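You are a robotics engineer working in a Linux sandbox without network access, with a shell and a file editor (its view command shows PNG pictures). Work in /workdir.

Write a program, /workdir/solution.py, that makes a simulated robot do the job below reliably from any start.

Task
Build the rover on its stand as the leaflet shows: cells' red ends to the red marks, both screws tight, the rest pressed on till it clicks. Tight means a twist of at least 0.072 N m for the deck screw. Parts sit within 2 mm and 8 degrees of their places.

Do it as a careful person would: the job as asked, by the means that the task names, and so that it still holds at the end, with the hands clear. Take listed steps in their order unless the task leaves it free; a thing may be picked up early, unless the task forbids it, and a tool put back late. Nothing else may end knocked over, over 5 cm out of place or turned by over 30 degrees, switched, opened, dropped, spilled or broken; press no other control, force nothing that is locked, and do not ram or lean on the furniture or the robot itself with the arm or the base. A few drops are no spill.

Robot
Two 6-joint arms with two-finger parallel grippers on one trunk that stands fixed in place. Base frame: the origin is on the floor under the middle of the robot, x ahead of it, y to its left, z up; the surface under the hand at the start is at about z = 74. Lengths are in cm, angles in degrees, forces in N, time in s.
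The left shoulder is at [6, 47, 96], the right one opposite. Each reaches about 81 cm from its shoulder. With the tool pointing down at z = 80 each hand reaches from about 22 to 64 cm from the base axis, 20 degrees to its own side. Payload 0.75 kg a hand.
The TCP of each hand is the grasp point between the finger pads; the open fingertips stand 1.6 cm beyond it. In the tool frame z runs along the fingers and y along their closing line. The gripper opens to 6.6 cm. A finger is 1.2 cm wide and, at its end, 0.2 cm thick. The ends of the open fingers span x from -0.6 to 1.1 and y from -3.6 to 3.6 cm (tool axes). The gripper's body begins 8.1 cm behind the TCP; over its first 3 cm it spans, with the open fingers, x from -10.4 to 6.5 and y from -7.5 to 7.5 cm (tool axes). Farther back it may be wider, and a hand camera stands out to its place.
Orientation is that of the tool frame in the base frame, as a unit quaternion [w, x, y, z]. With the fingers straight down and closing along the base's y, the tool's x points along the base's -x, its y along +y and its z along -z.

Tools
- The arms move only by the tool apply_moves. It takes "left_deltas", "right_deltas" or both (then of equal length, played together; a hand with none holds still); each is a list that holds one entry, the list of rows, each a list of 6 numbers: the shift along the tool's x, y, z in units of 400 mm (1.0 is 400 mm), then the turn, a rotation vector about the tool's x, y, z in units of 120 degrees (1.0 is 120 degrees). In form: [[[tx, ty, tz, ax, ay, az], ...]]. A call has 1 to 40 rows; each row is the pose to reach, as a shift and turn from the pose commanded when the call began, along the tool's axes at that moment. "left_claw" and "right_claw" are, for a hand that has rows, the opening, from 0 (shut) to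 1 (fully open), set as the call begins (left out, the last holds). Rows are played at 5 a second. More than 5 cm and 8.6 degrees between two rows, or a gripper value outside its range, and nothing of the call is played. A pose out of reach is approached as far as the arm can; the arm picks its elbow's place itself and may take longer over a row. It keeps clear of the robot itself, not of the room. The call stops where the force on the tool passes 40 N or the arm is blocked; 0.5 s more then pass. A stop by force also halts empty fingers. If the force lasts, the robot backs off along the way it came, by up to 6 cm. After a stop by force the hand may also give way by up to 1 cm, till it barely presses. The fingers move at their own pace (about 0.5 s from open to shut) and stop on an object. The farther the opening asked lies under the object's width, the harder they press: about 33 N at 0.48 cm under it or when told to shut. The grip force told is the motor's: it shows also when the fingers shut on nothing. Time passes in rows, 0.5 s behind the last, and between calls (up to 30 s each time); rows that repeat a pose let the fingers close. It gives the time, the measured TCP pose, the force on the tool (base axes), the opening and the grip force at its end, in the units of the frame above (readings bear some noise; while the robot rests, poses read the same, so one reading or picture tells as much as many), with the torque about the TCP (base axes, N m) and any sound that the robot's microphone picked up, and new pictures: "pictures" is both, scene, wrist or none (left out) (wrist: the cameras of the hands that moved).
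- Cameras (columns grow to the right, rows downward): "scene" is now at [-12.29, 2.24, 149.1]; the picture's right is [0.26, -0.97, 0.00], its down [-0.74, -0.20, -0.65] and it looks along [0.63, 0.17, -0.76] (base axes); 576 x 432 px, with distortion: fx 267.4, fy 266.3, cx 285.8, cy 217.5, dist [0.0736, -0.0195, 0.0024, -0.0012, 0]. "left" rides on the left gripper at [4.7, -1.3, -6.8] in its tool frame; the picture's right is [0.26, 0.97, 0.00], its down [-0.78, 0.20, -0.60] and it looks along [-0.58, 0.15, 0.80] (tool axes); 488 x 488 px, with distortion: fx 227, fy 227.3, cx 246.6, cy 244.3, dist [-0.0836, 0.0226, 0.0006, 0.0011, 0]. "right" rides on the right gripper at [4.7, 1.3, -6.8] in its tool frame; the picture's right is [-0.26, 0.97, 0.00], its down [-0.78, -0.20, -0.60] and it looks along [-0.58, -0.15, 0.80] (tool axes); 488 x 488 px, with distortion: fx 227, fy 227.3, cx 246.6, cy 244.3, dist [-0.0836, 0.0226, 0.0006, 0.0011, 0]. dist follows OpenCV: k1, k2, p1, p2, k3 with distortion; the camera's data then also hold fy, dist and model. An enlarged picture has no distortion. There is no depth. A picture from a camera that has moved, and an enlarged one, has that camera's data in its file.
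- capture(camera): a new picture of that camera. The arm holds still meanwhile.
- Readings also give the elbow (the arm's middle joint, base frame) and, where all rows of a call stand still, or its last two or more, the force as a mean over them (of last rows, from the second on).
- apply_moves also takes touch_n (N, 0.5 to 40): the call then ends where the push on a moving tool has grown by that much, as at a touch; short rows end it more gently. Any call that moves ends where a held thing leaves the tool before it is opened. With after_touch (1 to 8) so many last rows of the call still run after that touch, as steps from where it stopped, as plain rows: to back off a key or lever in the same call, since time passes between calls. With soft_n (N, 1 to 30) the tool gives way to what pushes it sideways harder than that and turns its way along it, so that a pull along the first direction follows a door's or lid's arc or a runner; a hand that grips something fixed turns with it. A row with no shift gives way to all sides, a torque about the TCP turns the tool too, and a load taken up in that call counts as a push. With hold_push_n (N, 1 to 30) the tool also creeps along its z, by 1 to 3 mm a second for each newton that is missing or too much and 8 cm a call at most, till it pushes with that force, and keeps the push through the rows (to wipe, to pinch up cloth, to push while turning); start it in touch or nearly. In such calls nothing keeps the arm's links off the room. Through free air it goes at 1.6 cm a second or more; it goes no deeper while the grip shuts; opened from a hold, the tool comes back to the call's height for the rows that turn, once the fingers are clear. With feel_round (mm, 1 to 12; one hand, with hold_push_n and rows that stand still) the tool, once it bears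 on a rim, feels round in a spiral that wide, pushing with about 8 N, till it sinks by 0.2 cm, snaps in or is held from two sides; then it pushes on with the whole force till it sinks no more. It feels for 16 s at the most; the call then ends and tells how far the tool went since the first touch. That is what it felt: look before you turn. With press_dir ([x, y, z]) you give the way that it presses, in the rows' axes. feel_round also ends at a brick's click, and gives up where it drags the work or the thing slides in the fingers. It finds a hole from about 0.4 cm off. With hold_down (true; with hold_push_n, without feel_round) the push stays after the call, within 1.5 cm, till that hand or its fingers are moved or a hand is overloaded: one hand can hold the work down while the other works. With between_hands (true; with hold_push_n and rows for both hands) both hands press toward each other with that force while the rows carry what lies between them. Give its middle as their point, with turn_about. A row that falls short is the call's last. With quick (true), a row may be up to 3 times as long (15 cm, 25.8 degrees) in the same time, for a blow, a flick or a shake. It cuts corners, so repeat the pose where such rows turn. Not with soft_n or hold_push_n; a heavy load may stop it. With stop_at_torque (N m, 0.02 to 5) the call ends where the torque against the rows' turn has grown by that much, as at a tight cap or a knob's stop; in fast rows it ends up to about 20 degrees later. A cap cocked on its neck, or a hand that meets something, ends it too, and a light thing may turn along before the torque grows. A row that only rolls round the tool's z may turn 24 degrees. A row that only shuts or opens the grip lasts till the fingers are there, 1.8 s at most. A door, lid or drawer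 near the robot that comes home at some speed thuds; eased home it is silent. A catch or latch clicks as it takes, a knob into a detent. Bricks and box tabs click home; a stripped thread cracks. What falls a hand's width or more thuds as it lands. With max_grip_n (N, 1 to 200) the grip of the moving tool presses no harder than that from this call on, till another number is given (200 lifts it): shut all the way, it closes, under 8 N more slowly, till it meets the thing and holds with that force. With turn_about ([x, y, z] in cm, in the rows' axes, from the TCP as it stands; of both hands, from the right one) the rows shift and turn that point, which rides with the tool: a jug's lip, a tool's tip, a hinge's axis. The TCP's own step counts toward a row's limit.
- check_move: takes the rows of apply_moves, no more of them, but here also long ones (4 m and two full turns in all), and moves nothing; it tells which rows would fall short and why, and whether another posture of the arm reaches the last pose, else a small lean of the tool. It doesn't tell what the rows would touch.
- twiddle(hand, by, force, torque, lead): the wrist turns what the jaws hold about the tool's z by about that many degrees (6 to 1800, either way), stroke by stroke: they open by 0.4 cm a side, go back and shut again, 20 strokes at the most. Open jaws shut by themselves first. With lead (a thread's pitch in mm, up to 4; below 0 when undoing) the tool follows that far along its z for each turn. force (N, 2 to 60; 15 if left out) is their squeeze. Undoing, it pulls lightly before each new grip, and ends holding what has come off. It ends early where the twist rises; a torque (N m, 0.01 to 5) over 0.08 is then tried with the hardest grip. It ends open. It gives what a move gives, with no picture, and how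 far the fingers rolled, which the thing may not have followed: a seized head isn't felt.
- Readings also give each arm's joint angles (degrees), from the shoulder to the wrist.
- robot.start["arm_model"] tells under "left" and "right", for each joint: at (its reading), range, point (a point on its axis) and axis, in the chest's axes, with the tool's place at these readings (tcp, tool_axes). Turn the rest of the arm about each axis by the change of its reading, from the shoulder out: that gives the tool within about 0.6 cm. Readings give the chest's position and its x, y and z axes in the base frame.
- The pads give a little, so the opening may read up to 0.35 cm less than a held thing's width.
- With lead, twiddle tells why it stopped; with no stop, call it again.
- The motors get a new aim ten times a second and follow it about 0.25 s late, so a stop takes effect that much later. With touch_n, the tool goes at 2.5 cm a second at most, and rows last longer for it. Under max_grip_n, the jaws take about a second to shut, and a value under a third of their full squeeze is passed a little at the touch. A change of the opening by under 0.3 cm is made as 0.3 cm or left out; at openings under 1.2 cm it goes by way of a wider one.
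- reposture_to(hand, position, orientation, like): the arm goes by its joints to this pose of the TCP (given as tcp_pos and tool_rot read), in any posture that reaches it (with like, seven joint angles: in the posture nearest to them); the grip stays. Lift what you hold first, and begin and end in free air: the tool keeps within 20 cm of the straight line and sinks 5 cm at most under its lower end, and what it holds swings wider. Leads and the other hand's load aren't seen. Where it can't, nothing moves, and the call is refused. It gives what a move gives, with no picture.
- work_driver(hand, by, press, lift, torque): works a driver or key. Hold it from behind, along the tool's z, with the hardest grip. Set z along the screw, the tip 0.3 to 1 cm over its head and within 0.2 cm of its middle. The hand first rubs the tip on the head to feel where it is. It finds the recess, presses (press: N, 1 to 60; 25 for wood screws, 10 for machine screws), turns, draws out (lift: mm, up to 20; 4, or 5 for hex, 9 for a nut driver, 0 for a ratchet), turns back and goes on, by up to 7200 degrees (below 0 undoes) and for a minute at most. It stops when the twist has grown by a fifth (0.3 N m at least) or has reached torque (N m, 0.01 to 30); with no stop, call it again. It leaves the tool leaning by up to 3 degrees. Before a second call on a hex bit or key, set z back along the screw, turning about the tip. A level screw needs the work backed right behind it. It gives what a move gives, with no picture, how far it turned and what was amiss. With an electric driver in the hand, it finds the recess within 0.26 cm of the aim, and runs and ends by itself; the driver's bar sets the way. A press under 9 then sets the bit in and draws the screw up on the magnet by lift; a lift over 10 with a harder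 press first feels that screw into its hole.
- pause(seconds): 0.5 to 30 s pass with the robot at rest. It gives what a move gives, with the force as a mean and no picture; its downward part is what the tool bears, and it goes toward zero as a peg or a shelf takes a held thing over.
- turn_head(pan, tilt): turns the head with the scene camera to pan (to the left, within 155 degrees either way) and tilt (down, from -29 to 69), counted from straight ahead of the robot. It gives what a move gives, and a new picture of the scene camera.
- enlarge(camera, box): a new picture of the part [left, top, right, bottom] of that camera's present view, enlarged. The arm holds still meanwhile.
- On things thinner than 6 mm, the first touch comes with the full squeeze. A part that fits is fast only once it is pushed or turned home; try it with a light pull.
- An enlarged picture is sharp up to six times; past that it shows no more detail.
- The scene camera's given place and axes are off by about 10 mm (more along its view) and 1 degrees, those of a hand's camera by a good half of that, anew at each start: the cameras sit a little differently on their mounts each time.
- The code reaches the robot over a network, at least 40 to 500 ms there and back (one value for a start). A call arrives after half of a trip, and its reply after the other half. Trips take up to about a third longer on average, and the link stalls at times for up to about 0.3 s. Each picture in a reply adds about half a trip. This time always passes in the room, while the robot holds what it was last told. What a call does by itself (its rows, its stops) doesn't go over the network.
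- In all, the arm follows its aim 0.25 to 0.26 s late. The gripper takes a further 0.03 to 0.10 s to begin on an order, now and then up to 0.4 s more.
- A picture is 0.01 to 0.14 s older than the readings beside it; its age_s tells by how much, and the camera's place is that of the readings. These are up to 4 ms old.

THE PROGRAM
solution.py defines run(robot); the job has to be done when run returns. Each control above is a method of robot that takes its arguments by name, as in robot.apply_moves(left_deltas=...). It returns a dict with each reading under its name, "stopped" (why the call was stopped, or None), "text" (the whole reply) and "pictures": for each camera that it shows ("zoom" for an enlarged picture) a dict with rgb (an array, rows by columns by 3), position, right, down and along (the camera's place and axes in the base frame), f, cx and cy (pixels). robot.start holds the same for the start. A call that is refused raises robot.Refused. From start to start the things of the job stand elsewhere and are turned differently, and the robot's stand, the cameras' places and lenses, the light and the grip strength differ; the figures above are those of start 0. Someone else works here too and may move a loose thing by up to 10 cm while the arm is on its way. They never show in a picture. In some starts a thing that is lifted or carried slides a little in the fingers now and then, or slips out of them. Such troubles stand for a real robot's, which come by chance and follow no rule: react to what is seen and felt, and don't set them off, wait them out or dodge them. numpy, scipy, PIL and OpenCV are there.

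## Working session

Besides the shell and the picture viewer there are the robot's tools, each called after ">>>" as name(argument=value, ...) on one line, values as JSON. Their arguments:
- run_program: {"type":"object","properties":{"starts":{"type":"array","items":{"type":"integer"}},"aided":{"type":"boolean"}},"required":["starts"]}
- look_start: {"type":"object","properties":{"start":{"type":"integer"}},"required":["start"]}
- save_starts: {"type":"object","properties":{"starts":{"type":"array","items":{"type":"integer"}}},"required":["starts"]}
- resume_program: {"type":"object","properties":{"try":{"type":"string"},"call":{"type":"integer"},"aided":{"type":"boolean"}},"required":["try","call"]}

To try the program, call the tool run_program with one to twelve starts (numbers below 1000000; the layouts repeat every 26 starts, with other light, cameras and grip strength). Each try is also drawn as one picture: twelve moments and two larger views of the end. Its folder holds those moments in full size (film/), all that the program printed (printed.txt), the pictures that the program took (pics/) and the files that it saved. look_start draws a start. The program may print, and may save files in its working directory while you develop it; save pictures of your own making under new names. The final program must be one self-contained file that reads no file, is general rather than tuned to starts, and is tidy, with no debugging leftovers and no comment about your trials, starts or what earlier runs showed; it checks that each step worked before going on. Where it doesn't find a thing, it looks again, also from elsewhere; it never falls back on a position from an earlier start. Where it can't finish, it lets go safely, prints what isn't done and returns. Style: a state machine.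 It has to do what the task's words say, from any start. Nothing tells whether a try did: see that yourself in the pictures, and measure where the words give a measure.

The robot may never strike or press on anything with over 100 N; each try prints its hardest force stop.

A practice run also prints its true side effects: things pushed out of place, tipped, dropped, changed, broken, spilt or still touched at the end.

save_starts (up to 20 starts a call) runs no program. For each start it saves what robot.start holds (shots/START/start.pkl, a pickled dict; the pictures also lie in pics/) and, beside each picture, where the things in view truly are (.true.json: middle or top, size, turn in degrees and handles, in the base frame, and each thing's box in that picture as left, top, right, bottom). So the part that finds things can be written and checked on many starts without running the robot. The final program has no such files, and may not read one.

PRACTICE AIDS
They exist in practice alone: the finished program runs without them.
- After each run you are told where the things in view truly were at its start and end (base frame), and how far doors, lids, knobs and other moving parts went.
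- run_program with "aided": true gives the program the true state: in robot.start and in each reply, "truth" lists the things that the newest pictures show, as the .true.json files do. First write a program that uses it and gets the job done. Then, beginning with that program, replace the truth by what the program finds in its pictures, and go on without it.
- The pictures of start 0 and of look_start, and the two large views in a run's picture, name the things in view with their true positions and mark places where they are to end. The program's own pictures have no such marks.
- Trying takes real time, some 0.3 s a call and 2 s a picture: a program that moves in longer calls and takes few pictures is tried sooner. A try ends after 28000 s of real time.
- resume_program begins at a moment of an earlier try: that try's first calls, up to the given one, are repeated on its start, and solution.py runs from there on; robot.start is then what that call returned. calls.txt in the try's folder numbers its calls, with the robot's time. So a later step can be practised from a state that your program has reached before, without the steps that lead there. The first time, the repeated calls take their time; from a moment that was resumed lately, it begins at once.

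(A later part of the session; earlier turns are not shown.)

```bash
cd /workdir; ls -la . dev runs shots | head -120
```

```text
.:
total 48
drwxr-xr-x  8 agent agent 4096 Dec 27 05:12 .
drwxr-xr-x 22 root  root  4096 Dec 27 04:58 ..
drwxr-xr-x  2 agent agent 4096 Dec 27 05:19 dev
-rw-r--r--  1 agent agent  683 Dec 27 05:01 mont.py
drwxr-xr-x  2 agent agent 4096 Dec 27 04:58 pics
drwxr-xr-x  8 agent agent 4096 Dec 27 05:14 runs
drwxr-xr-x 15 agent agent 4096 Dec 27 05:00 shots
-rw-r--r--  1 agent agent 8129 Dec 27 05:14 solution.py
drwxr-xr-x  3 agent agent 4096 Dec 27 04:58 start0
drwxr-xr-x  2 agent agent 4096 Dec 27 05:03 v

dev:
total 148
drwxr-xr-x 2 agent agent 4096 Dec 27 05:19 .
drwxr-xr-x 8 agent agent 4096 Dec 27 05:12 ..
-rw-r--r-- 1 agent agent 1118 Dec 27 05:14 antenna.pkl
-rw-r--r-- 1 agent agent 1328 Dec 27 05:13 bumper.pkl
-rw-r--r-- 1 agent agent 1246 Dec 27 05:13 cell.pkl
-rw-r--r-- 1 agent agent 3978 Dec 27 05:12 chassis.pkl
-rw-r--r-- 1 agent agent 3978 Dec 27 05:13 chassis2.pkl
-rw-r--r-- 1 agent agent 1281 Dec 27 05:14 clip.pkl
-rw-r--r-- 1 agent agent 1449 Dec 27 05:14 controller.pkl
-rw-r--r-- 1 agent agent 4123 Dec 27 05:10 core.py
-rw-r--r-- 1 agent agent  209 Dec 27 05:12 d.py
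-rw-r--r-- 1 agent agent 1387 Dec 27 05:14 deck.pkl
-rw-r--r-- 1 agent agent  532 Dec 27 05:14 dome.pkl
-rw-r--r-- 1 agent agent 1429 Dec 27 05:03 e1.py
-rw-r--r-- 1 agent agent 1743 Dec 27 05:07 e2.py
-rw-r--r-- 1 agent agent 1123 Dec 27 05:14 e3.py
-rw-r--r-- 1 agent agent 5469 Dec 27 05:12 geom.py
-rw-r--r-- 1 agent agent  493 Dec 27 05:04 lg.py
-rw-r--r-- 1 agent agent 2161 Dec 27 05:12 m_chassis.py
-rw-r--r-- 1 agent agent 2623 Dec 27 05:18 m_finger.py
-rw-r--r-- 1 agent agent 6069 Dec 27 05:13 m_parts.py
-rw-r--r-- 1 agent agent 2757 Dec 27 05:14 m_parts2.py
-rw-r--r-- 1 agent agent 1255 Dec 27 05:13 motor.pkl
-rw-r--r-- 1 agent agent  272 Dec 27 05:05 mt.py
-rw-r--r-- 1 agent agent 1073 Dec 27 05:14 screw.pkl
-rw-r--r-- 1 agent agent 5284 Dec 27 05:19 shapes.py
-rw-r--r-- 1 agent agent  969 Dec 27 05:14 shield.pkl
-rw-r--r-- 1 agent agent  969 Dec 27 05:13 sonar.pkl
-rw-r--r-- 1 agent agent 6666 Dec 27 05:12 vis0.py
-rw-r--r-- 1 agent agent 1279 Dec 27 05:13 wheel.pkl
-rw-r--r-- 1 agent agent 3308 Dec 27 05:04 x0.py
-rw-r--r-- 1 agent agent 2883 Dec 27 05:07 x1.py

runs:
total 32
drwxr-xr-x 8 agent agent 4096 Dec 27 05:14 .
drwxr-xr-x 8 agent agent 4096 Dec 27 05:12 ..
drwxr-xr-x 3 agent agent 4096 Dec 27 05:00 002_start1
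drwxr-xr-x 4 agent agent 4096 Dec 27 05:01 003_start0
drwxr-xr-x 4 agent agent 4096 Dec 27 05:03 004_start0
drwxr-xr-x 4 agent agent 4096 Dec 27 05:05 005_start0
drwxr-xr-x 4 agent agent 4096 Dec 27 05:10 006_start0
drwxr-xr-x 4 agent agent 4096 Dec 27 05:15 007_start0

shots:
total 60
drwxr-xr-x 15 agent agent 4096 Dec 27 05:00 .
drwxr-xr-x  8 agent agent 4096 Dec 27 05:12 ..
drwxr-xr-x  3 agent agent 4096 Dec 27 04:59 0
drwxr-xr-x  3 agent agent 4096 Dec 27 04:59 1
drwxr-xr-x  3 agent agent 4096 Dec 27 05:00 10
drwxr-xr-x  3 agent agent 4096 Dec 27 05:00 11
drwxr-xr-x  3 agent agent 4096 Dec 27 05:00 12
drwxr-xr-x  3 agent agent 4096 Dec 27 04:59 2
drwxr-xr-x  3 agent agent 4096 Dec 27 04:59 3
drwxr-xr-x  3 agent agent 4096 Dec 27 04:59 4
drwxr-xr-x  3 agent agent 4096 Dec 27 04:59 5
drwxr-xr-x  3 agent agent 4096 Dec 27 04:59 6
drwxr-xr-x  3 agent agent 4096 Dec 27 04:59 7
drwxr-xr-x  3 agent agent 4096 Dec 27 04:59 8
drwxr-xr-x  3 agent agent 4096 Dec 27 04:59 9
```

```bash
cd /workdir; cat dev/core.py dev/geom.py dev/shapes.py
```

```text
import itertools

import cv2
import numpy as np
from scipy import ndimage
from scipy.spatial import ConvexHull
from scipy.spatial.transform import Rotation

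# Lengths are in cm, angles in degrees, poses are 4 x 4 matrices.

HANDS = ("left", "right")
EX, EY, EZ = np.eye(3)


def pose(rot=None, at=(0, 0, 0)):
    out = np.eye(4)
    if rot is not None:
        out[:3, :3] = rot
    out[:3, 3] = at
    return out


def turn(x, y, z):
    """The rotation matrix of a rotation vector."""
    return cv2.Rodrigues(np.radians([x, y, z]))[0]


def rotvec(rot):
    return Rotation.from_matrix(rot[:3, :3]).as_rotvec(degrees=True)


def shift(x, y, z):
    return pose(None, (x, y, z))


def spin(x, y, z):
    return pose(turn(x, y, z))


def inv(t):
    return pose(t[:3, :3].T, -t[:3, :3].T @ t[:3, 3])


def apply(t, points):
    return np.asarray(points, float) @ t[:3, :3].T + t[:3, 3]


def unit(v):
    v = np.asarray(v, float)
    return v / np.maximum(np.linalg.norm(v, axis=-1, keepdims=True), 1e-12)


def norm(v):
    return float(np.linalg.norm(v))


def exp6(v):
    """The pose of a step: three shifts, then a rotation vector."""
    return pose(turn(*v[3:6]), v[:3])


def log6(t):
    return np.r_[t[:3, 3], rotvec(t)]


def between(a, b, share):
    return a @ exp6(log6(inv(a) @ b) * share)


def angle_between(a, b):
    return float(np.degrees(np.arccos(np.clip(unit(a) @ unit(b), -1, 1))))


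# ---------------------------------------------------------------- kinematics

SHOULDER = {"left": np.array([6.0, 47.0, 96.0]), "right": np.array([6.0, -47.0, 96.0])}
MIRROR = {"left": np.array([-1.0, 1, 1, -1, 1, -1]), "right": np.ones(6)}
UPPER_ARM, FOREARM, HAND_LENGTH = np.array([5.955, 0, 30.0]), 30.0, 19.97
JOINT_LOW = np.array([-170.0, -100, 16, -165, 13, -170])
JOINT_HIGH = np.array([170.0, 68, 172, 165, 123, 170])


def axis_turns(axis, degrees):
    """Rotation matrices about y (axis 1) or z (axis 2) for an array of angles."""
    c, s = np.cos(np.radians(degrees)), np.sin(np.radians(degrees))
    i, j = (axis + 1) % 3, (axis + 2) % 3
    out = np.zeros(c.shape + (3, 3))
    out[..., axis, axis] = 1
    out[..., i, i] = out[..., j, j] = c
    out[..., j, i], out[..., i, j] = s, -s
    return out


def links(hand, joints):
    """Elbow, wrist, the forearm's axes and the tool's pose for joint angles (..., 6)."""
    q = np.asarray(joints, float) * MIRROR[hand]
    upper = axis_turns(2, q[..., 0]) @ axis_turns(1, q[..., 1])
    elbow = SHOULDER[hand] + upper @ UPPER_ARM
    fore = upper @ axis_turns(1, q[..., 2]) @ axis_turns(2, q[..., 3])
    wrist = elbow + fore[..., 2] * FOREARM
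    tool = np.zeros(q.shape[:-1] + (4, 4))
    tool[..., :3, :3] = fore @ axis_turns(1, q[..., 4]) @ axis_turns(2, q[..., 5])
    tool[..., :3, 3] = wrist + tool[..., :3, 2] * HAND_LENGTH
    tool[..., 3, 3] = 1
    return elbow, wrist, fore, tool


def forward(hand, joints):
    return links(hand, joints)[3]


def inverse(hand, tool):
    """Joint angles (..., 6) for tool poses; NaN where the arm is too short."""
    rot = tool[..., :3, :3]
    w = tool[..., :3, 3] - rot[..., 2] * HAND_LENGTH - SHOULDER[hand]
    radius, upper = np.hypot(w[..., 0], w[..., 1]), norm(UPPER_ARM)
    cos = (radius ** 2 + w[..., 2] ** 2 - upper ** 2 - FOREARM ** 2) / (2 * upper * FOREARM)
    bend = np.arccos(np.where(abs(cos) <= 1, cos, np.nan))
    lean = np.arctan2(radius, w[..., 2]) - np.arctan2(FOREARM * np.sin(bend), upper + FOREARM * np.cos(bend))
    waist, kink = np.arctan2(w[..., 1], w[..., 0]), np.arctan2(UPPER_ARM[0], UPPER_ARM[2])
    fore = axis_turns(2, np.degrees(waist)) @ axis_turns(1, np.degrees(lean + bend))
    m = np.swapaxes(fore, -1, -2) @ rot
    q = [waist, lean - kink, bend + kink, np.arctan2(m[..., 1, 2], m[..., 0, 2]),
         np.arccos(np.clip(m[..., 2, 2], -1, 1)), np.arctan2(m[..., 2, 1], -m[..., 2, 0])]
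    return np.degrees(np.stack(q, -1)) * MIRROR[hand]


def joint_margin(joints):
    """Degrees to the nearest joint limit; negative outside the limits or out of reach."""
    return np.nan_to_num(np.minimum(joints - JOINT_LOW, JOINT_HIGH - joints), nan=-99.0).min(-1)


# ---------------------------------------------------------------- solids

COLOURS = ("table", "black", "grey", "steel", "teal", "yellow", "orange", "red", "green", "sky", "navy", "wood")
TO_X, TO_Y = spin(0, 90, 0), spin(-90, 0, 0)  # these turn a solid's z axis into x and into y


def solid(points, colour, crease=50.0):
    """A convex solid in a list of its own. Edges flatter than the crease show only as outlines."""
    return [(np.array(points, float), colour, crease)]


def box(xs, ys, zs, colour, bevel=0.0):
    corners = np.array(list(itertools.product(xs, ys, zs)), float)
    if not bevel:
        return solid(corners, colour)
    inward = bevel * np.sign(corners.mean(0) - corners)
    return solid(np.vstack([corners + inward * (1 - axis) for axis in np.eye(3)]), colour)


def prism(outline, zs, colour):
    return solid([(x, y, z) for z in zs for x, y in outline], colour)


def lathe(profile, colour, at=(0, 0), sides=24):
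    """A round solid about z from (radius, z) pairs."""
    a = np.arange(sides) * 2 * np.pi / sides
    grow = 2 / (1 + np.cos(np.pi / sides))
    return solid(np.vstack([np.c_[at[0] + grow * r * np.cos(a), at[1] + grow * r * np.sin(a), np.full(sides, z)]
                            for r, z in profile]), colour)


def rod(radius, zs, colour, at=(0, 0), sides=16):
    return lathe([(radius, z) for z in zs], colour, at, sides)


def spot(radius, z, colour, at=(0, 0)):
    """A round mark, or the mouth of a hole."""
    return rod(radius, (z - 0.003, z + 0.003), colour, at)


def rounded(half_x, half_y, radius):
    """The outline of a rectangle with round corners."""
    a = np.radians([90 * k + step for k in range(4) for step in (0, 30, 60, 90)])
    signs = np.repeat([(1, 1), (-1, 1), (-1, -1), (1, -1)], 4, axis=0)
    return signs * [half_x - radius, half_y - radius] + radius * np.c_[np.cos(a), np.sin(a)]


def moved(t, solids):
    return [(apply(t, points), colour, crease) for points, colour, crease in solids]


def mirrored(solids, axis):
    """The solids and their mirror images."""
    return solids + moved(pose(np.diag(1 - 2 * np.eye(3)[axis])), solids)


def frame(centre, half_x, half_y, wall, height, colour):
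    """Four walls round a pocket."""
    walls = mirrored(box((half_x, half_x + wall), (-half_y - wall, half_y + wall), (0, height), colour), 0)
    walls += mirrored(box((-half_x, half_x), (half_y, half_y + wall), (0, height), colour), 1)
    return moved(shift(*centre, 0), walls)


class Shape:
    """A rigid thing of convex solids, with its faces and edges."""

    def __init__(self, solids):
        self.points = np.vstack([s[0] for s in solids])
        self.starts = np.cumsum([0] + [len(s[0]) for s in solids])[:-1]
        self.colours = np.array([COLOURS.index(s[1]) for s in solids])
        self.bounds = np.array([(s[0].min(0), s[0].max(0)) for s in solids])
        self.low, self.high = self.points.min(0), self.points.max(0)
        self.centre, self.radius = (self.low + self.high) / 2, norm(self.high - self.low) / 2
        self.planes, ends, normals, sharp = [], [], [], []
        for start, (points, _, crease) in zip(self.starts, solids):
            hull = ConvexHull(points)
            self.planes.append(np.unique(hull.equations.round(6) + 0.0, axis=0))
            face, corner = np.nonzero(hull.neighbors > np.arange(len(hull.neighbors))[:, None])
            pair = hull.equations[np.c_[face, hull.neighbors[face, corner]], :3]
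            cos = (pair[:, 0] * pair[:, 1]).sum(1)
            real = cos < 0.9999
            ends.append(start + hull.simplices[face[:, None], (corner[:, None] + [1, 2]) % 3][real])
            normals.append(pair[real])
            sharp.append(cos[real] < np.cos(np.radians(crease)))
        self.ends, self.normals, self.sharp = np.vstack(ends), np.vstack(normals), np.concatenate(sharp)


def cast(things, rays):
    """What rays (x, y, 1) from a camera meet among (shape, pose in the camera's frame) pairs.

    Gives the inverse depth, the index of the thing (-1 for none), its colour and its normal."""
    count = len(rays)
    near, which, colour, normal = np.zeros(count), np.full(count, -1), np.full(count, -1), np.zeros((count, 3))
    rx, ry = rays[:, 0].copy(), rays[:, 1].copy()
    left, right, top, bottom = rx.min(), rx.max(), ry.min(), ry.max()
    for index, (shape, t) in enumerate(things):
        p = apply(t, shape.points)
        flat = p[:, :2] / np.maximum(p[:, 2:], 0.05)
        low, high = np.minimum.reduceat(flat, shape.starts), np.maximum.reduceat(flat, shape.starts)
        eye = inv(t)[:3, 3]
        for k in np.nonzero((high[:, 0] > left) & (low[:, 0] < right) & (high[:, 1] > top) & (low[:, 1] < bottom))[0]:
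            some = np.nonzero((rx > low[k, 0]) & (rx < high[k, 0]) & (ry > low[k, 1]) & (ry < high[k, 1]))[0]
            planes = shape.planes[k]
            side = planes[:, :3] @ eye + planes[:, 3] + 1e-9
            front = side > 0
            if not len(some) or not front.any():
                continue
            n = planes[:, :3] @ t[:3, :3].T
            w = rays[some] @ (n / -side[:, None]).T
            entry = w[:, front]
            face, depth = entry.argmin(1), entry.min(1)
            hit = (depth > w[:, ~front].max(1, initial=0.0)) & (depth > near[some])
            some = some[hit]
            near[some], which[some], colour[some], normal[some] = depth[hit], index, shape.colours[k], n[front][face[hit]]
    return near, which, colour, normal


# ---------------------------------------------------------------- the kit
# The rover's frame: x to the right, y to its rear, z up from the chassis plate's top.
# Each part's frame is parallel to it when the part is fitted (the left motor, wheel and cell are turned).

DECK_TOP = 4.0
SCREW_HOLES = ((-1.8, -6.2), (1.1, 6.7))


def peg(radius, zs, colour, at):
    return lathe([(radius, zs[0]), (radius, zs[1] - 0.12), (radius - 0.1, zs[1])], colour, at, 12)


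def chassis_solids():
    side = frame((3.6, 3.975), 0.957, 3.165, 0.305, 0.745, "teal") + peg(0.295, (0, 0.9), "teal", (4.2, -6.4))
    for x, y in itertools.product((2.17, 5.03), (1.42, 2.98)):
        side += box((x - 0.165, x + 0.165), (y - 0.1, y + 0.1), (0, 0.58), "teal")
    out = prism(rounded(5.28, 7.23, 0.15) + [0, 0.01], (-0.25, 0), "teal") + mirrored(side, 0)
    for sign, y in ((-1, -1.0), (1, -4.1)):
        out += frame((0, y), 3.343, 0.946, 0.256, 0.795, "black")
        out += box((sign * 3.7, sign * 5.2), (y - 0.7, y + 0.7), (0, 0.01), "red")
    for x, y in SCREW_HOLES:
        out += mirrored(box((x - 0.545, x + 0.545), (y - 0.545, y + 0.545), (0, 3.2), "teal"), 0)
        out += spot(0.422, 3.2, "yellow", (x, y)) + spot(0.228, 3.203, "black", (x, y))
        out += peg(0.25, (3.2, 4.0), "teal", (-x, y))
    return out


def motor_solids():
    def can(radius, flat, ys, colour):
        a = np.linspace(-1, 1, 7) * np.arcsin(flat / radius)
        return solid([(radius * np.sin(k), y, s * radius * np.cos(k)) for y in ys for k in a for s in (1, -1)], colour, 30)

    return (box((-0.935, 0.935), (-0.635, 3.08), (-1.125, 1.125), "yellow", 0.155)
            + can(1.12, 0.91, (-2.74, -0.635), "steel") + can(1.02, 0.75, (-3.08, -2.74), "black")
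            + moved(shift(0, 1.975, 0) @ TO_X, peg(0.27, (0.935, 2.32), "table", (0, 0))))


def clip_solids():
    leg = solid([(x, s * y, z) for x in (1.29, 1.7) for s in (1, -1) for y, z in ((0.5, 0), (0.6, 0.2), (0.6, 2.28))],
                "orange")
    return box((-1.7, 1.7), (-0.6, 0.6), (2.28, 2.7), "orange", 0.08) + mirrored(leg, 0)


def cell_solids():
    def drum(z0, z1, colour):
        return lathe([(0.805, z0), (0.925, z0 + 0.12), (0.925, z1 - 0.12), (0.805, z1)], colour)

    return moved(TO_X, drum(-3.24, 2.48, "sky") + drum(2.48, 3.24, "red") + spot(0.4, 3.26, "steel"))


def bumper_solids():
    block = box((3.5, 4.9), (-1.1, 0.7), (0, 1.25), "black", 0.04) + spot(0.32, 1.25, "black", (4.2, 0))
    return box((-5.37, 5.37), (-1.585, -0.96), (0, 1.6), "black", 0.15) + mirrored(block, 0)


def deck_solids():
    out = prism(rounded(2.895, 7.3, 0.42) + [0, 0.3], (-0.8, 0), "grey") + peg(0.25, (0, 0.8), "grey", (0, 4.74))
    for hole in SCREW_HOLES:
        out += mirrored(spot(0.262, 0, "black", hole), 0)
    for x, colour in ((2.0, "red"), (-2.0, "green")):
        out += spot(0.795, 0, colour, (x, -3.1)) + peg(0.24, (0, 0.7), "grey", (x, -3.1))
    for half, y, top in ((0.59, 2.7, 0.6), (0.59, -1.3, 0.6), (0.79, -5.08, 0.7)):
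        out += box((-half, half), (y - 0.15, y + 0.15), (0, top), "grey", 0.05)
    return out


def screw_solids():
    return (lathe([(0.45, 0), (0.45, 0.33), (0.38, 0.41)], "steel", sides=16)
            + lathe([(0.15, -1.27), (0.23, -1.17), (0.23, 0)], "steel", sides=12))


def controller_solids():
    return (box((-1.9, 1.9), (-2.8, 2.8), (0, 1.0), "black") + box((-1.87, 1.87), (-2.77, 2.77), (1.0, 1.04), "navy")
            + box((-0.47, 0.47), (2.08, 2.85), (1.04, 1.42), "steel")
            + box((-0.51, 0.51), (-0.6, 0.42), (1.04, 1.17), "black"))


def shield_solids():
    return (mirrored(box((1.155, 1.7), (-1.71, 1.71), (0, 0.85), "black"), 0)
            + box((-1.7, 1.7), (-1.76, 1.76), (0.85, 0.97), "red")
            + mirrored(box((-1.0, 1.0), (1.0, 1.71), (0.97, 1.7), "green", 0.07), 1)
            + box((-0.7, 0.7), (-0.7, 0.7), (0.97, 1.8), "black", 0.07))


def sonar_solids():
    eye = moved(shift(1.31, 0, 2.12) @ TO_Y, rod(0.8, (-0.73, -0.02), "steel"))
    return (box((-1.39, 1.39), (-0.59, 0.59), (0, 1.05), "orange") + box((-0.85, 0.85), (-0.2, 0.2), (-0.003, 0), "black")
            + box((-2.25, 2.25), (-0.02, 0.29), (1.05, 3.12), "navy") + mirrored(eye, 0))


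def dome_solids(colour):
    return lathe([(0.65, 0), (0.65, 1.48), (0.51, 2.0)], colour)


def antenna_solids():
    return (lathe([(0.785, 0), (0.785, 1.6), (0.287, 2.215)], "black")
            + lathe([(0.287, 2.215), (0.216, 5.8), (0.09, 6.0)], "black", sides=12))


def wheel_solids():
    tyre = lathe([(2.43, 0), (2.6, 0.17), (2.6, 1.69), (2.43, 1.86)], "black", sides=40)
    return moved(TO_X, tyre + rod(0.605, (-0.52, 0), "yellow") + spot(0.28, -0.52, "black")
                 + rod(1.79, (1.86, 1.88), "yellow", sides=32) + spot(0.49, 1.88, "grey"))


SOLIDS = {"chassis": chassis_solids(), "motor": motor_solids(), "clip": clip_solids(), "cell": cell_solids(),
          "bumper": bumper_solids(), "deck": deck_solids(), "screw": screw_solids(),
          "controller": controller_solids(), "shield": shield_solids(), "sonar": sonar_solids(),
          "red dome": dome_solids("red"), "green dome": dome_solids("green"), "antenna": antenna_solids(),
          "wheel": wheel_solids()}
SHAPES = {name: Shape(solids) for name, solids in SOLIDS.items()}
```

```bash
cd /workdir; cat dev/x1.py dev/lg.py dev/mt.py dev/d.py dev/vis0.py dev/m_finger.py
```

```text
import pickle, time
DOWN=np.diag([-1.,1,-1])
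def rpose(r,h):
    q=r[h+'_tool_rot']; return pose(Rotation.from_quat([q[1],q[2],q[3],q[0]]).as_matrix(),r[h+'_tcp_pos'])
def ori(yaw,pitch=0,roll=0): return turn(0,0,yaw)@DOWN@turn(0,pitch,0)@turn(roll,0,0)
def camT(p): return pose(np.c_[p['right'],p['down'],p['along']],p['position'])
class X:
    def __init__(s,robot):
        s.robot=robot; s.r=robot.start; s.cmd={h:rpose(s.r,h) for h in HANDS}; s.log=[]; s.n=0
        s.mount={h:inv(s.cmd[h])@camT(s.r['pictures'][h]) for h in s.cmd}; s.K={h:s.r['pictures'][h] for h in('left','right','scene')}
        s.scene=s.K['scene']
    def rec(s,r,tag='',cam=None):
        s.n+=1
        if 'left_tcp_pos' in r: s.r=r
        if 'scene' in r.get('pictures',{}): s.scene=r['pictures']['scene']
        d={k:v for k,v in r.items() if k!='pictures'}; d['n']=s.n; d['tag']=tag; d['cmd']={h:T.copy() for h,T in s.cmd.items()}; d['wall']=time.time(); d['cam']=cam
        d['read']={k:v for k,v in s.r.items() if k not in('pictures','text','truth')}
        d['pics']={c:{k:v for k,v in p.items() if k!='rgb'} for c,p in r.get('pictures',{}).items()}
        s.log.append(d); return r
    def play(s,h,Ts,tag='',**kw):
        if 'claw' in kw: kw[h+'_claw']=kw.pop('claw')
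        while Ts:
            part,Ts=Ts[:40],Ts[40:]
            rows=[list(map(float,log6(inv(s.cmd[h])@T)/np.repeat([40,120],3))) for T in part]
            r=s.robot.apply_moves(**{h+'_deltas':[rows]},**kw); s.cmd[h]=part[-1].copy(); s.rec(r,tag)
            if r['stopped']:
                print('STOP',s.n,r['stopped'])
                if 'measured' in r['stopped']: s.cmd[h]=rpose(r,h)
                break
        return r
    def go(s,h,T,step=3.,astep=6.,hold=0,**kw):
        d=log6(inv(s.cmd[h])@T); n=int(max(1,np.ceil(norm(d[:3])/step),np.ceil(norm(d[3:])/astep)))
        return s.play(h,[between(s.cmd[h],T,min(k/n,1)) for k in range(1,n+1+hold)],**kw)
    def jgo(s,h,T,hold=0,**kw):
        a,b=inverse(h,s.cmd[h]),inverse(h,T); Ts=forward(h,np.linspace(a,b,200)); out=[]; last=s.cmd[h]
        for t in Ts:
            d=log6(inv(last)@t)
            if norm(d[:3])>3.5 or norm(d[3:])>6: out.append(t); last=t
        return s.play(h,out+[T]*(1+hold),**kw)
    def zoom(s,h,P,k,tag=''):
        C=camT(s.scene) if h=='scene' else rpose(s.r,h)@s.mount[h]; K=s.K[h]
        d=inv(C)@np.r_[P,1]; u=K['cx']+K['f']*d[0]/d[2]; v=K['cy']+K['f']*d[1]/d[2]
        H,W=K['rgb'].shape[:2]; w,hh=W/k/2,H/k/2
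        u=np.clip(u,w,W-w); v=np.clip(v,hh,H-hh)
        return s.rec(s.robot.enlarge(camera=h,box=[int(u-w),int(v-hh),int(u+w),int(v+hh)]),tag,h)
    def aim(s,h,P,R,dist,up=8):
        Rc=R@s.mount[h][:3,:3]; d=Rc@turn(up,0,0)[:,2]
        return pose(R,np.array(P)-d*dist-R@s.mount[h][:3,3])
    def save(s): pickle.dump(s.log,open('log.pkl','wb'))
def ok(h,T): return joint_margin(inverse(h,T))>0
import pickle,glob,json,numpy as np,cv2
def load(run):
    """log entries that hold a picture, with the file's name"""
    d=glob.glob(f'/workdir/runs/{run}*')[0]
    L=pickle.load(open(d+'/log.pkl','rb')); fs=sorted(f for f in glob.glob(d+'/pics/*.png') if '/000_' not in f)
    out=[]; i=0
    for e in L:
        for c in sorted(e['pics']):
            p=dict(e['pics'][c]); p['file']=fs[i]; p['tag']=e['tag']; p['e']=e; i+=1; out.append(p)
    assert i==len(fs),(i,len(fs))
    return out
import sys,subprocess; sys.path.insert(0,'/workdir/dev')
from lg import load
L=load(sys.argv[1]); out,cols,sc=sys.argv[2:5]; tags=sys.argv[5:]
fs=[p['file'] for p in L if p['tag'] in tags]
subprocess.run(['python3','/workdir/mont.py','/workdir/v/'+out+'.png',cols,sc]+fs)
import sys; sys.path.insert(0,'/workdir/dev')
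from lg import load
for _f in ('core','geom','x1','vis0'): exec(open(f'/workdir/dev/{_f}.py').read())
np.set_printoptions(suppress=True,precision=2,linewidth=200)
# dev-time edge fitter for model building
class V0:
    def __init__(s,p):
        s.p=p; s.bgr=cv2.imread(p['file']); s.f,s.c=p['f'],np.array([p['cx'],p['cy']])-0.5
        s.im=cv2.GaussianBlur(s.bgr.astype(np.float32),(0,0),0.8); s.size=np.array(s.bgr.shape[1::-1]); s.T=camT(p)
    def px(s,P): return P[...,:2]/P[...,2:]*s.f+s.c
    def rays(s,uv): return np.c_[(uv-s.c)/s.f,np.ones(len(uv))]
def samples0(v,sh,T,step=4,others=()):
    eye=inv(T)[:3,3]; a,b=sh.points[sh.ends[:,0]],sh.points[sh.ends[:,1]]
    fr=np.einsum('ekj,ej->ek',sh.normals,eye-a)>0
    e=np.nonzero((fr[:,0]!=fr[:,1])|(sh.sharp&fr[:,0]))[0]
    A,B=apply(T,a[e]),apply(T,b[e]); ok=(A[:,2]>.3)&(B[:,2]>.3); e,A,B=e[ok],A[ok],B[ok]
    d=v.px(B)-v.px(A); L=np.linalg.norm(d,axis=1); cum=np.r_[0,np.cumsum(L)]
    s=np.arange(step/2,cum[-1],step); k=np.searchsorted(cum,s)-1; t=(s-cum[k])/L[k]
    P=A[k]+(B[k]-A[k])*t[:,None]; uv=v.px(P); n=unit(d[k])[:,::-1]*[1,-1]
    ok=((uv>4)&(uv<v.size-5)).all(1); e,t,P,uv,n=e[k][ok],t[ok],P[ok],uv[ok],n[ok]
    if not len(e): return e,t,n
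    w,wh,c,nr=[x.reshape(3,len(e),*x.shape[1:]) for x in cast([(sh,T)]+list(others),v.rays(np.vstack([uv,uv-n*1.2,uv+n*1.2])))]
    vis=w[0]*(P[:,2]-0.03)<1
    real=(c[1]!=c[2])|((nr[1]*nr[2]).sum(1)<0.85)|(abs(w[1]-w[2])*P[:,2]**2>0.25)
    ok=vis&real
    return e[ok],t[ok],n[ok]
def pts0(sh,e,t): a,b=sh.points[sh.ends[e,0]],sh.points[sh.ends[e,1]]; return a+(b-a)*t[:,None]
def match0(v,uv,n,R,thr=3):
    s=np.arange(-R-1,R+1.01,0.5); tg=n[:,::-1]*[1,-1]; pr=0
    for o in(-1.5,0,1.5):
        m=(uv[:,None]+n[:,None]*s[None,:,None]+tg[:,None]*o).astype(np.float32)
        pr=pr+cv2.remap(v.im,m[...,0],m[...,1],cv2.INTER_CUBIC,borderMode=cv2.BORDER_REPLICATE)/3
    g=np.linalg.norm(pr[:,2:]-pr[:,:-2],axis=2); s=s[1:-1]
    pk=(g[:,1:-1]>=g[:,:-2])&(g[:,1:-1]>=g[:,2:])
    sc=pk*np.minimum(g[:,1:-1],25)**.7*np.exp(-.5*(s[1:-1]/R*1.5)**2); k=sc.argmax(1)+1; i=np.arange(len(k))
    g0,g1,g2=g[i,k-1],g[i,k],g[i,k+1]; off=s[k]+.25*(g0-g2)/np.minimum(g0-2*g1+g2,-1e-6)
    return off,np.clip((g1-thr)/12,0,1)*(sc.max(1)>0)
def coarse0(v,sh,T,R=40,others=()):
    e,t,n=samples0(v,sh,T,5,others); uv=v.px(apply(T,pts0(sh,e,t)))
    b=cv2.GaussianBlur(v.im,(0,0),1.5); gx,gy=cv2.Sobel(b,-1,1,0)/8,cv2.Sobel(b,-1,0,1)/8
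    xx,xy,yy=(gx*gx).sum(2),(gx*gy).sum(2),(gy*gy).sum(2); nm=xx+yy+30
    F=np.dstack([(xx-yy)/nm,2*xy/nm]); F=cv2.GaussianBlur(F,(0,0),1.5); best=None; c=uv.mean(0)
    Fp=cv2.copyMakeBorder(F,R,R,R,R,cv2.BORDER_CONSTANT)
    for ang in(-3,-1.5,0,1.5,3):
      for k in(.95,.975,1,1.025,1.05):
        M=turn(0,0,ang)[:2,:2]; u=np.clip(np.round((uv-c)@M.T*k+c).astype(int),0,v.size-1); m=n@M.T; S=0
        for (x,y),(a,bb) in zip(u,m): S=S+Fp[y:y+2*R+1:2,x:x+2*R+1:2]@np.float32([a*a-bb*bb,2*a*bb])
        j=np.unravel_index(S.argmax(),S.shape)
        if best is None or S.max()>best[0]: best=(S.max(),ang,k,np.array(j[::-1])*2-R)
    _,ang,k,d=best; C=apply(T,pts0(sh,e,t)).mean(0); a=unit(v.rays(c[None])[0]); b=unit(v.rays((c+d)[None])[0])
    return pose(turn(*np.degrees(np.cross(a,b))))@shift(*(C/k))@pose(turn(*(a*ang)))@shift(*-C)@T
def bundle(fn,par,free,views,Ts,Rs=(8,6,4,3,2,2,1.5,1.5),prior=(1,2),others=None,pprior=.1):
    par=dict(par); p0=dict(par); T0=[T.copy() for T in Ts]; Ts=list(Ts); nf=len(free); nv=len(views)
    for R in Rs:
        sh=Shape(fn(**par)); dP=[]
        for k in free:
            q=dict(par); q[k]+=1e-3; dP.append((np.vstack([s[0] for s in fn(**q)])-sh.points)/1e-3)
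        data=[]
        for j,(v,T) in enumerate(zip(views,Ts)):
            e,t,n=samples0(v,sh,T,3,others(j) if others else ()); P=apply(T,pts0(sh,e,t)); off,w=match0(v,v.px(P),n,R)
            g=np.c_[n,-(n*P[:,:2]).sum(1)/P[:,2]]*v.f/P[:,2:]; c=apply(T,sh.centre)
            J=np.zeros((len(e),nf+6*nv)); J[:,nf+6*j:nf+6*j+6]=np.c_[g,np.cross(P-c,g)*np.pi/180]
            for i,d in enumerate(dP): J[:,i]=(((d[sh.ends[e,0]]*(1-t[:,None])+d[sh.ends[e,1]]*t[:,None])@T[:3,:3].T)*g).sum(1)
            data.append((J,off,w))
        J,off,w=[np.concatenate(x) for x in zip(*data)]
        pw=np.r_[np.full(nf,1/pprior**2),np.tile(np.repeat([1/prior[0]**2,1/prior[1]**2],3),nv)]
        x0=np.r_[[p0[k]-par[k] for k in free],np.concatenate([np.r_[apply(a,sh.centre)-apply(b,sh.centre),rotvec(a[:3,:3]@b[:3,:3].T)] for a,b in zip(T0,Ts)])]
        x=np.zeros(len(pw))
        for it in range(6):
            r=off-J@x; W=w/(1+(r/(R/3))**2)**2*.2
            H=J.T@(J*W[:,None])+np.diag(pw); x=np.linalg.solve(H,J.T@(W*off)+pw*x0)
        for i,k in enumerate(free): par[k]+=x[i]
        for j in range(nv):
            c=apply(Ts[j],sh.centre); d=x[nf+6*j:nf+6*j+6]; Ts[j]=shift(*(c+d[:3]))@spin(*d[3:])@shift(*-c)@Ts[j]
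    sd=np.sqrt(np.diag(np.linalg.inv(H)))
    print('inl',[round(float(((abs(o)<1)&(w>0)).mean()),2) for _,o,w in data],'rms',round(float(np.sqrt((W*r*r).sum()/W.sum())),2))
    print(', '.join(f'{k}={par[k]:.3f}' +('?' if sd[i]>.03 else '') for i,k in enumerate(free)))
    return par,Ts
def overlay(v,sh,T,k=2,crop=True,others=(),size=None):
    e,t,n=samples0(v,sh,T,2.5,others); uv=v.px(apply(T,pts0(sh,e,t))); im=v.bgr
    lo,hi=(np.maximum(uv.min(0)-15,0).astype(int),np.minimum(uv.max(0)+15,v.size).astype(int)) if crop else (np.zeros(2,int),v.size)
    if size: k=size/max(hi-lo)
    im=cv2.resize((255*(im[lo[1]:hi[1],lo[0]:hi[0]]/255.)**.7).astype(np.uint8),None,fx=k,fy=k,interpolation=cv2.INTER_CUBIC)
    for u in (uv-lo+.5)*k-.5: cv2.circle(im,tuple(np.round(u*8).astype(int)),4,(255,0,255),-1,cv2.LINE_AA,3)
    return im
def sheet(ims,cols,name='a'):
    h=max(i.shape[0] for i in ims); w=max(i.shape[1] for i in ims); rows=(len(ims)+cols-1)//cols; M=np.zeros((rows*h,cols*w,3),np.uint8)
    for k,i in enumerate(ims): y,x=(k//cols)*h,(k%cols)*w; M[y:y+i.shape[0],x:x+i.shape[1]]=i
    cv2.imwrite(f'/workdir/v/{name}.png',M)
def ortho(v,T,xr,yr,z,ppc=60,grid=1):
    """the picture laid on the plane z of frame T (object in camera), with a cm grid at the borders"""
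    xs=np.arange(xr[0],xr[1],1/ppc); ys=np.arange(yr[1],yr[0],-1/ppc); Xg,Yg=np.meshgrid(xs,ys)
    m=v.px(apply(T,np.dstack([Xg,Yg,np.full(Xg.shape,z)]))).astype(np.float32)
    im=(255*(cv2.remap(v.bgr,m[...,0],m[...,1],cv2.INTER_CUBIC)/255.)**.7).astype(np.uint8); o=im.copy()
    for x in np.arange(np.ceil(xr[0]),xr[1],grid): u=int((x-xr[0])*ppc); cv2.line(o,(u,0),(u,9999),(255,255,255),1); cv2.putText(im,f'{x:g}',(u+2,12),0,.4,(255,0,255),1)
    for y in np.arange(np.ceil(yr[0]),yr[1],grid): u=int((yr[1]-y)*ppc); cv2.line(o,(0,u),(9999,u),(255,255,255),1); cv2.putText(im,f'{y:g}',(2,u-2),0,.4,(255,0,255),1)
    return cv2.addWeighted(im,.7,o,.3,0)
exec(open('d.py').read())
import scipy.optimize as so
def fingers(w,xa,xb,zt,tt,sa,sb,si,so,oa,ob,L=4.5):
    pts=[(x,y,zt) for x in(xa,xb) for y in(w/2,w/2+tt)]+[(x,w/2+si*L,zt-L) for x in(xa-sa*L,xb+sb*L)]+[(x,w/2+tt+so*L,zt-L) for x in(xa-oa*L,xb+ob*L)]
    return np.array(pts)
par=dict(xa=-.5,xb=.95,zt=1.6,tt=.2,sa=.27,sb=.27,si=.04,so=.4,oa=.27,ob=.27)
L=load('007'); F=[V0(p) for p in L if p['tag']=='finger']; O=[V0(p) for p in L if p['tag']=='own']
for v in F+O:
    g=cv2.GaussianBlur(v.bgr.max(2).astype(np.float32),(0,0),.6); m=(g<125).astype(np.uint8)
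    m=cv2.morphologyEx(m,cv2.MORPH_OPEN,np.ones((3,3))); cs,_=cv2.findContours(m,cv2.RETR_EXTERNAL,cv2.CHAIN_APPROX_NONE); m[:]=0
    cv2.drawContours(m,[c for c in cs if len(c)>300],-1,1,-1)
    v.sd=np.where(m>0,.5-ndimage.distance_transform_edt(m),ndimage.distance_transform_edt(1-m)-.5)
free=[k for k in par if k not in('zt','xa')]
def outline(v,T,w,p):
    out=[]
    for sg in(1,-1):
        pts=fingers(w,**p)*[1,sg,1]; h=ConvexHull(v.px(apply(T,pts))).vertices
        for a,b in zip(h,np.roll(h,1)):
            if a<4 or b<4: out+=[(sg,a,b,t) for t in np.linspace(.05,.95,6 if max(a,b)<4 else 16)]
    return np.array(out)
def proj(v,T,w,p,S):
    pts=fingers(w,**p); a,b=pts[S[:,1].astype(int)],pts[S[:,2].astype(int)]; P=a+(b-a)*S[:,3:]; P[:,1]*=S[:,0]; return v.px(apply(T,P))
T0=[inv(v.T)@rpose(v.p['e']['read'],'right') for v in F]+[inv(O[0].T)@rpose(O[0].p['e']['read'],'left')]
ws=[6.6]*7+[6.6,3.96,1.98,0]; gi=list(range(7))+[7]*4
x=np.r_[[par[k] for k in free],np.zeros(48+6)]; x0=x.copy()
def un(x):
    p=dict(par,**dict(zip(free,x))); d=x[len(free):].reshape(9,6); C=apply(T0[0],[0,0,0])
    return p,[shift(*C)@exp6(d[8])@shift(*-C)@T0[i]@exp6(d[i]) for i in range(7)]+[T0[7]@exp6(d[7])]
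for sc in(15,8,4,2,1,1):
    p,Ts=un(x); S=[outline(v,Ts[g],w,p) for v,g,w in zip(F+O,gi,ws)]
    def res(x):
        p,Ts=un(x); r=[]
        for v,g,w,s in zip(F+O,gi,ws,S):
            uv=proj(v,Ts[g],w,p,s); r.append(ndimage.map_coordinates(v.sd,uv.T[::-1],order=1,mode='nearest')*((uv>0)&(uv<488)).all(1))
        r=np.concatenate(r); r=np.sign(r)*sc*np.sqrt(np.log1p((r/sc)**2))
        return np.r_[r,(x-x0)/np.r_[np.full(len(free),.1),np.tile([.1,.1,.1,1,1,1],7),[.3]*3,[.5]*3,[1]*3,[2]*3]]
    x=so.least_squares(res,x,max_nfev=25,diff_step=None).x
p,Ts=un(x); print({k:round(float(v),3) for k,v in p.items()}); print(x[len(free):].reshape(9,6))
ims=[]
for v,g,w in zip(F+O,gi,ws):
    sh=Shape(mirrored(solid(fingers(w,**p),'black',30),1)); ims.append(overlay(v,sh,Ts[g],size=400,crop=g<7))
sheet([ims[i] for i in(0,1,5,6,7,8,9,10)],4)
```

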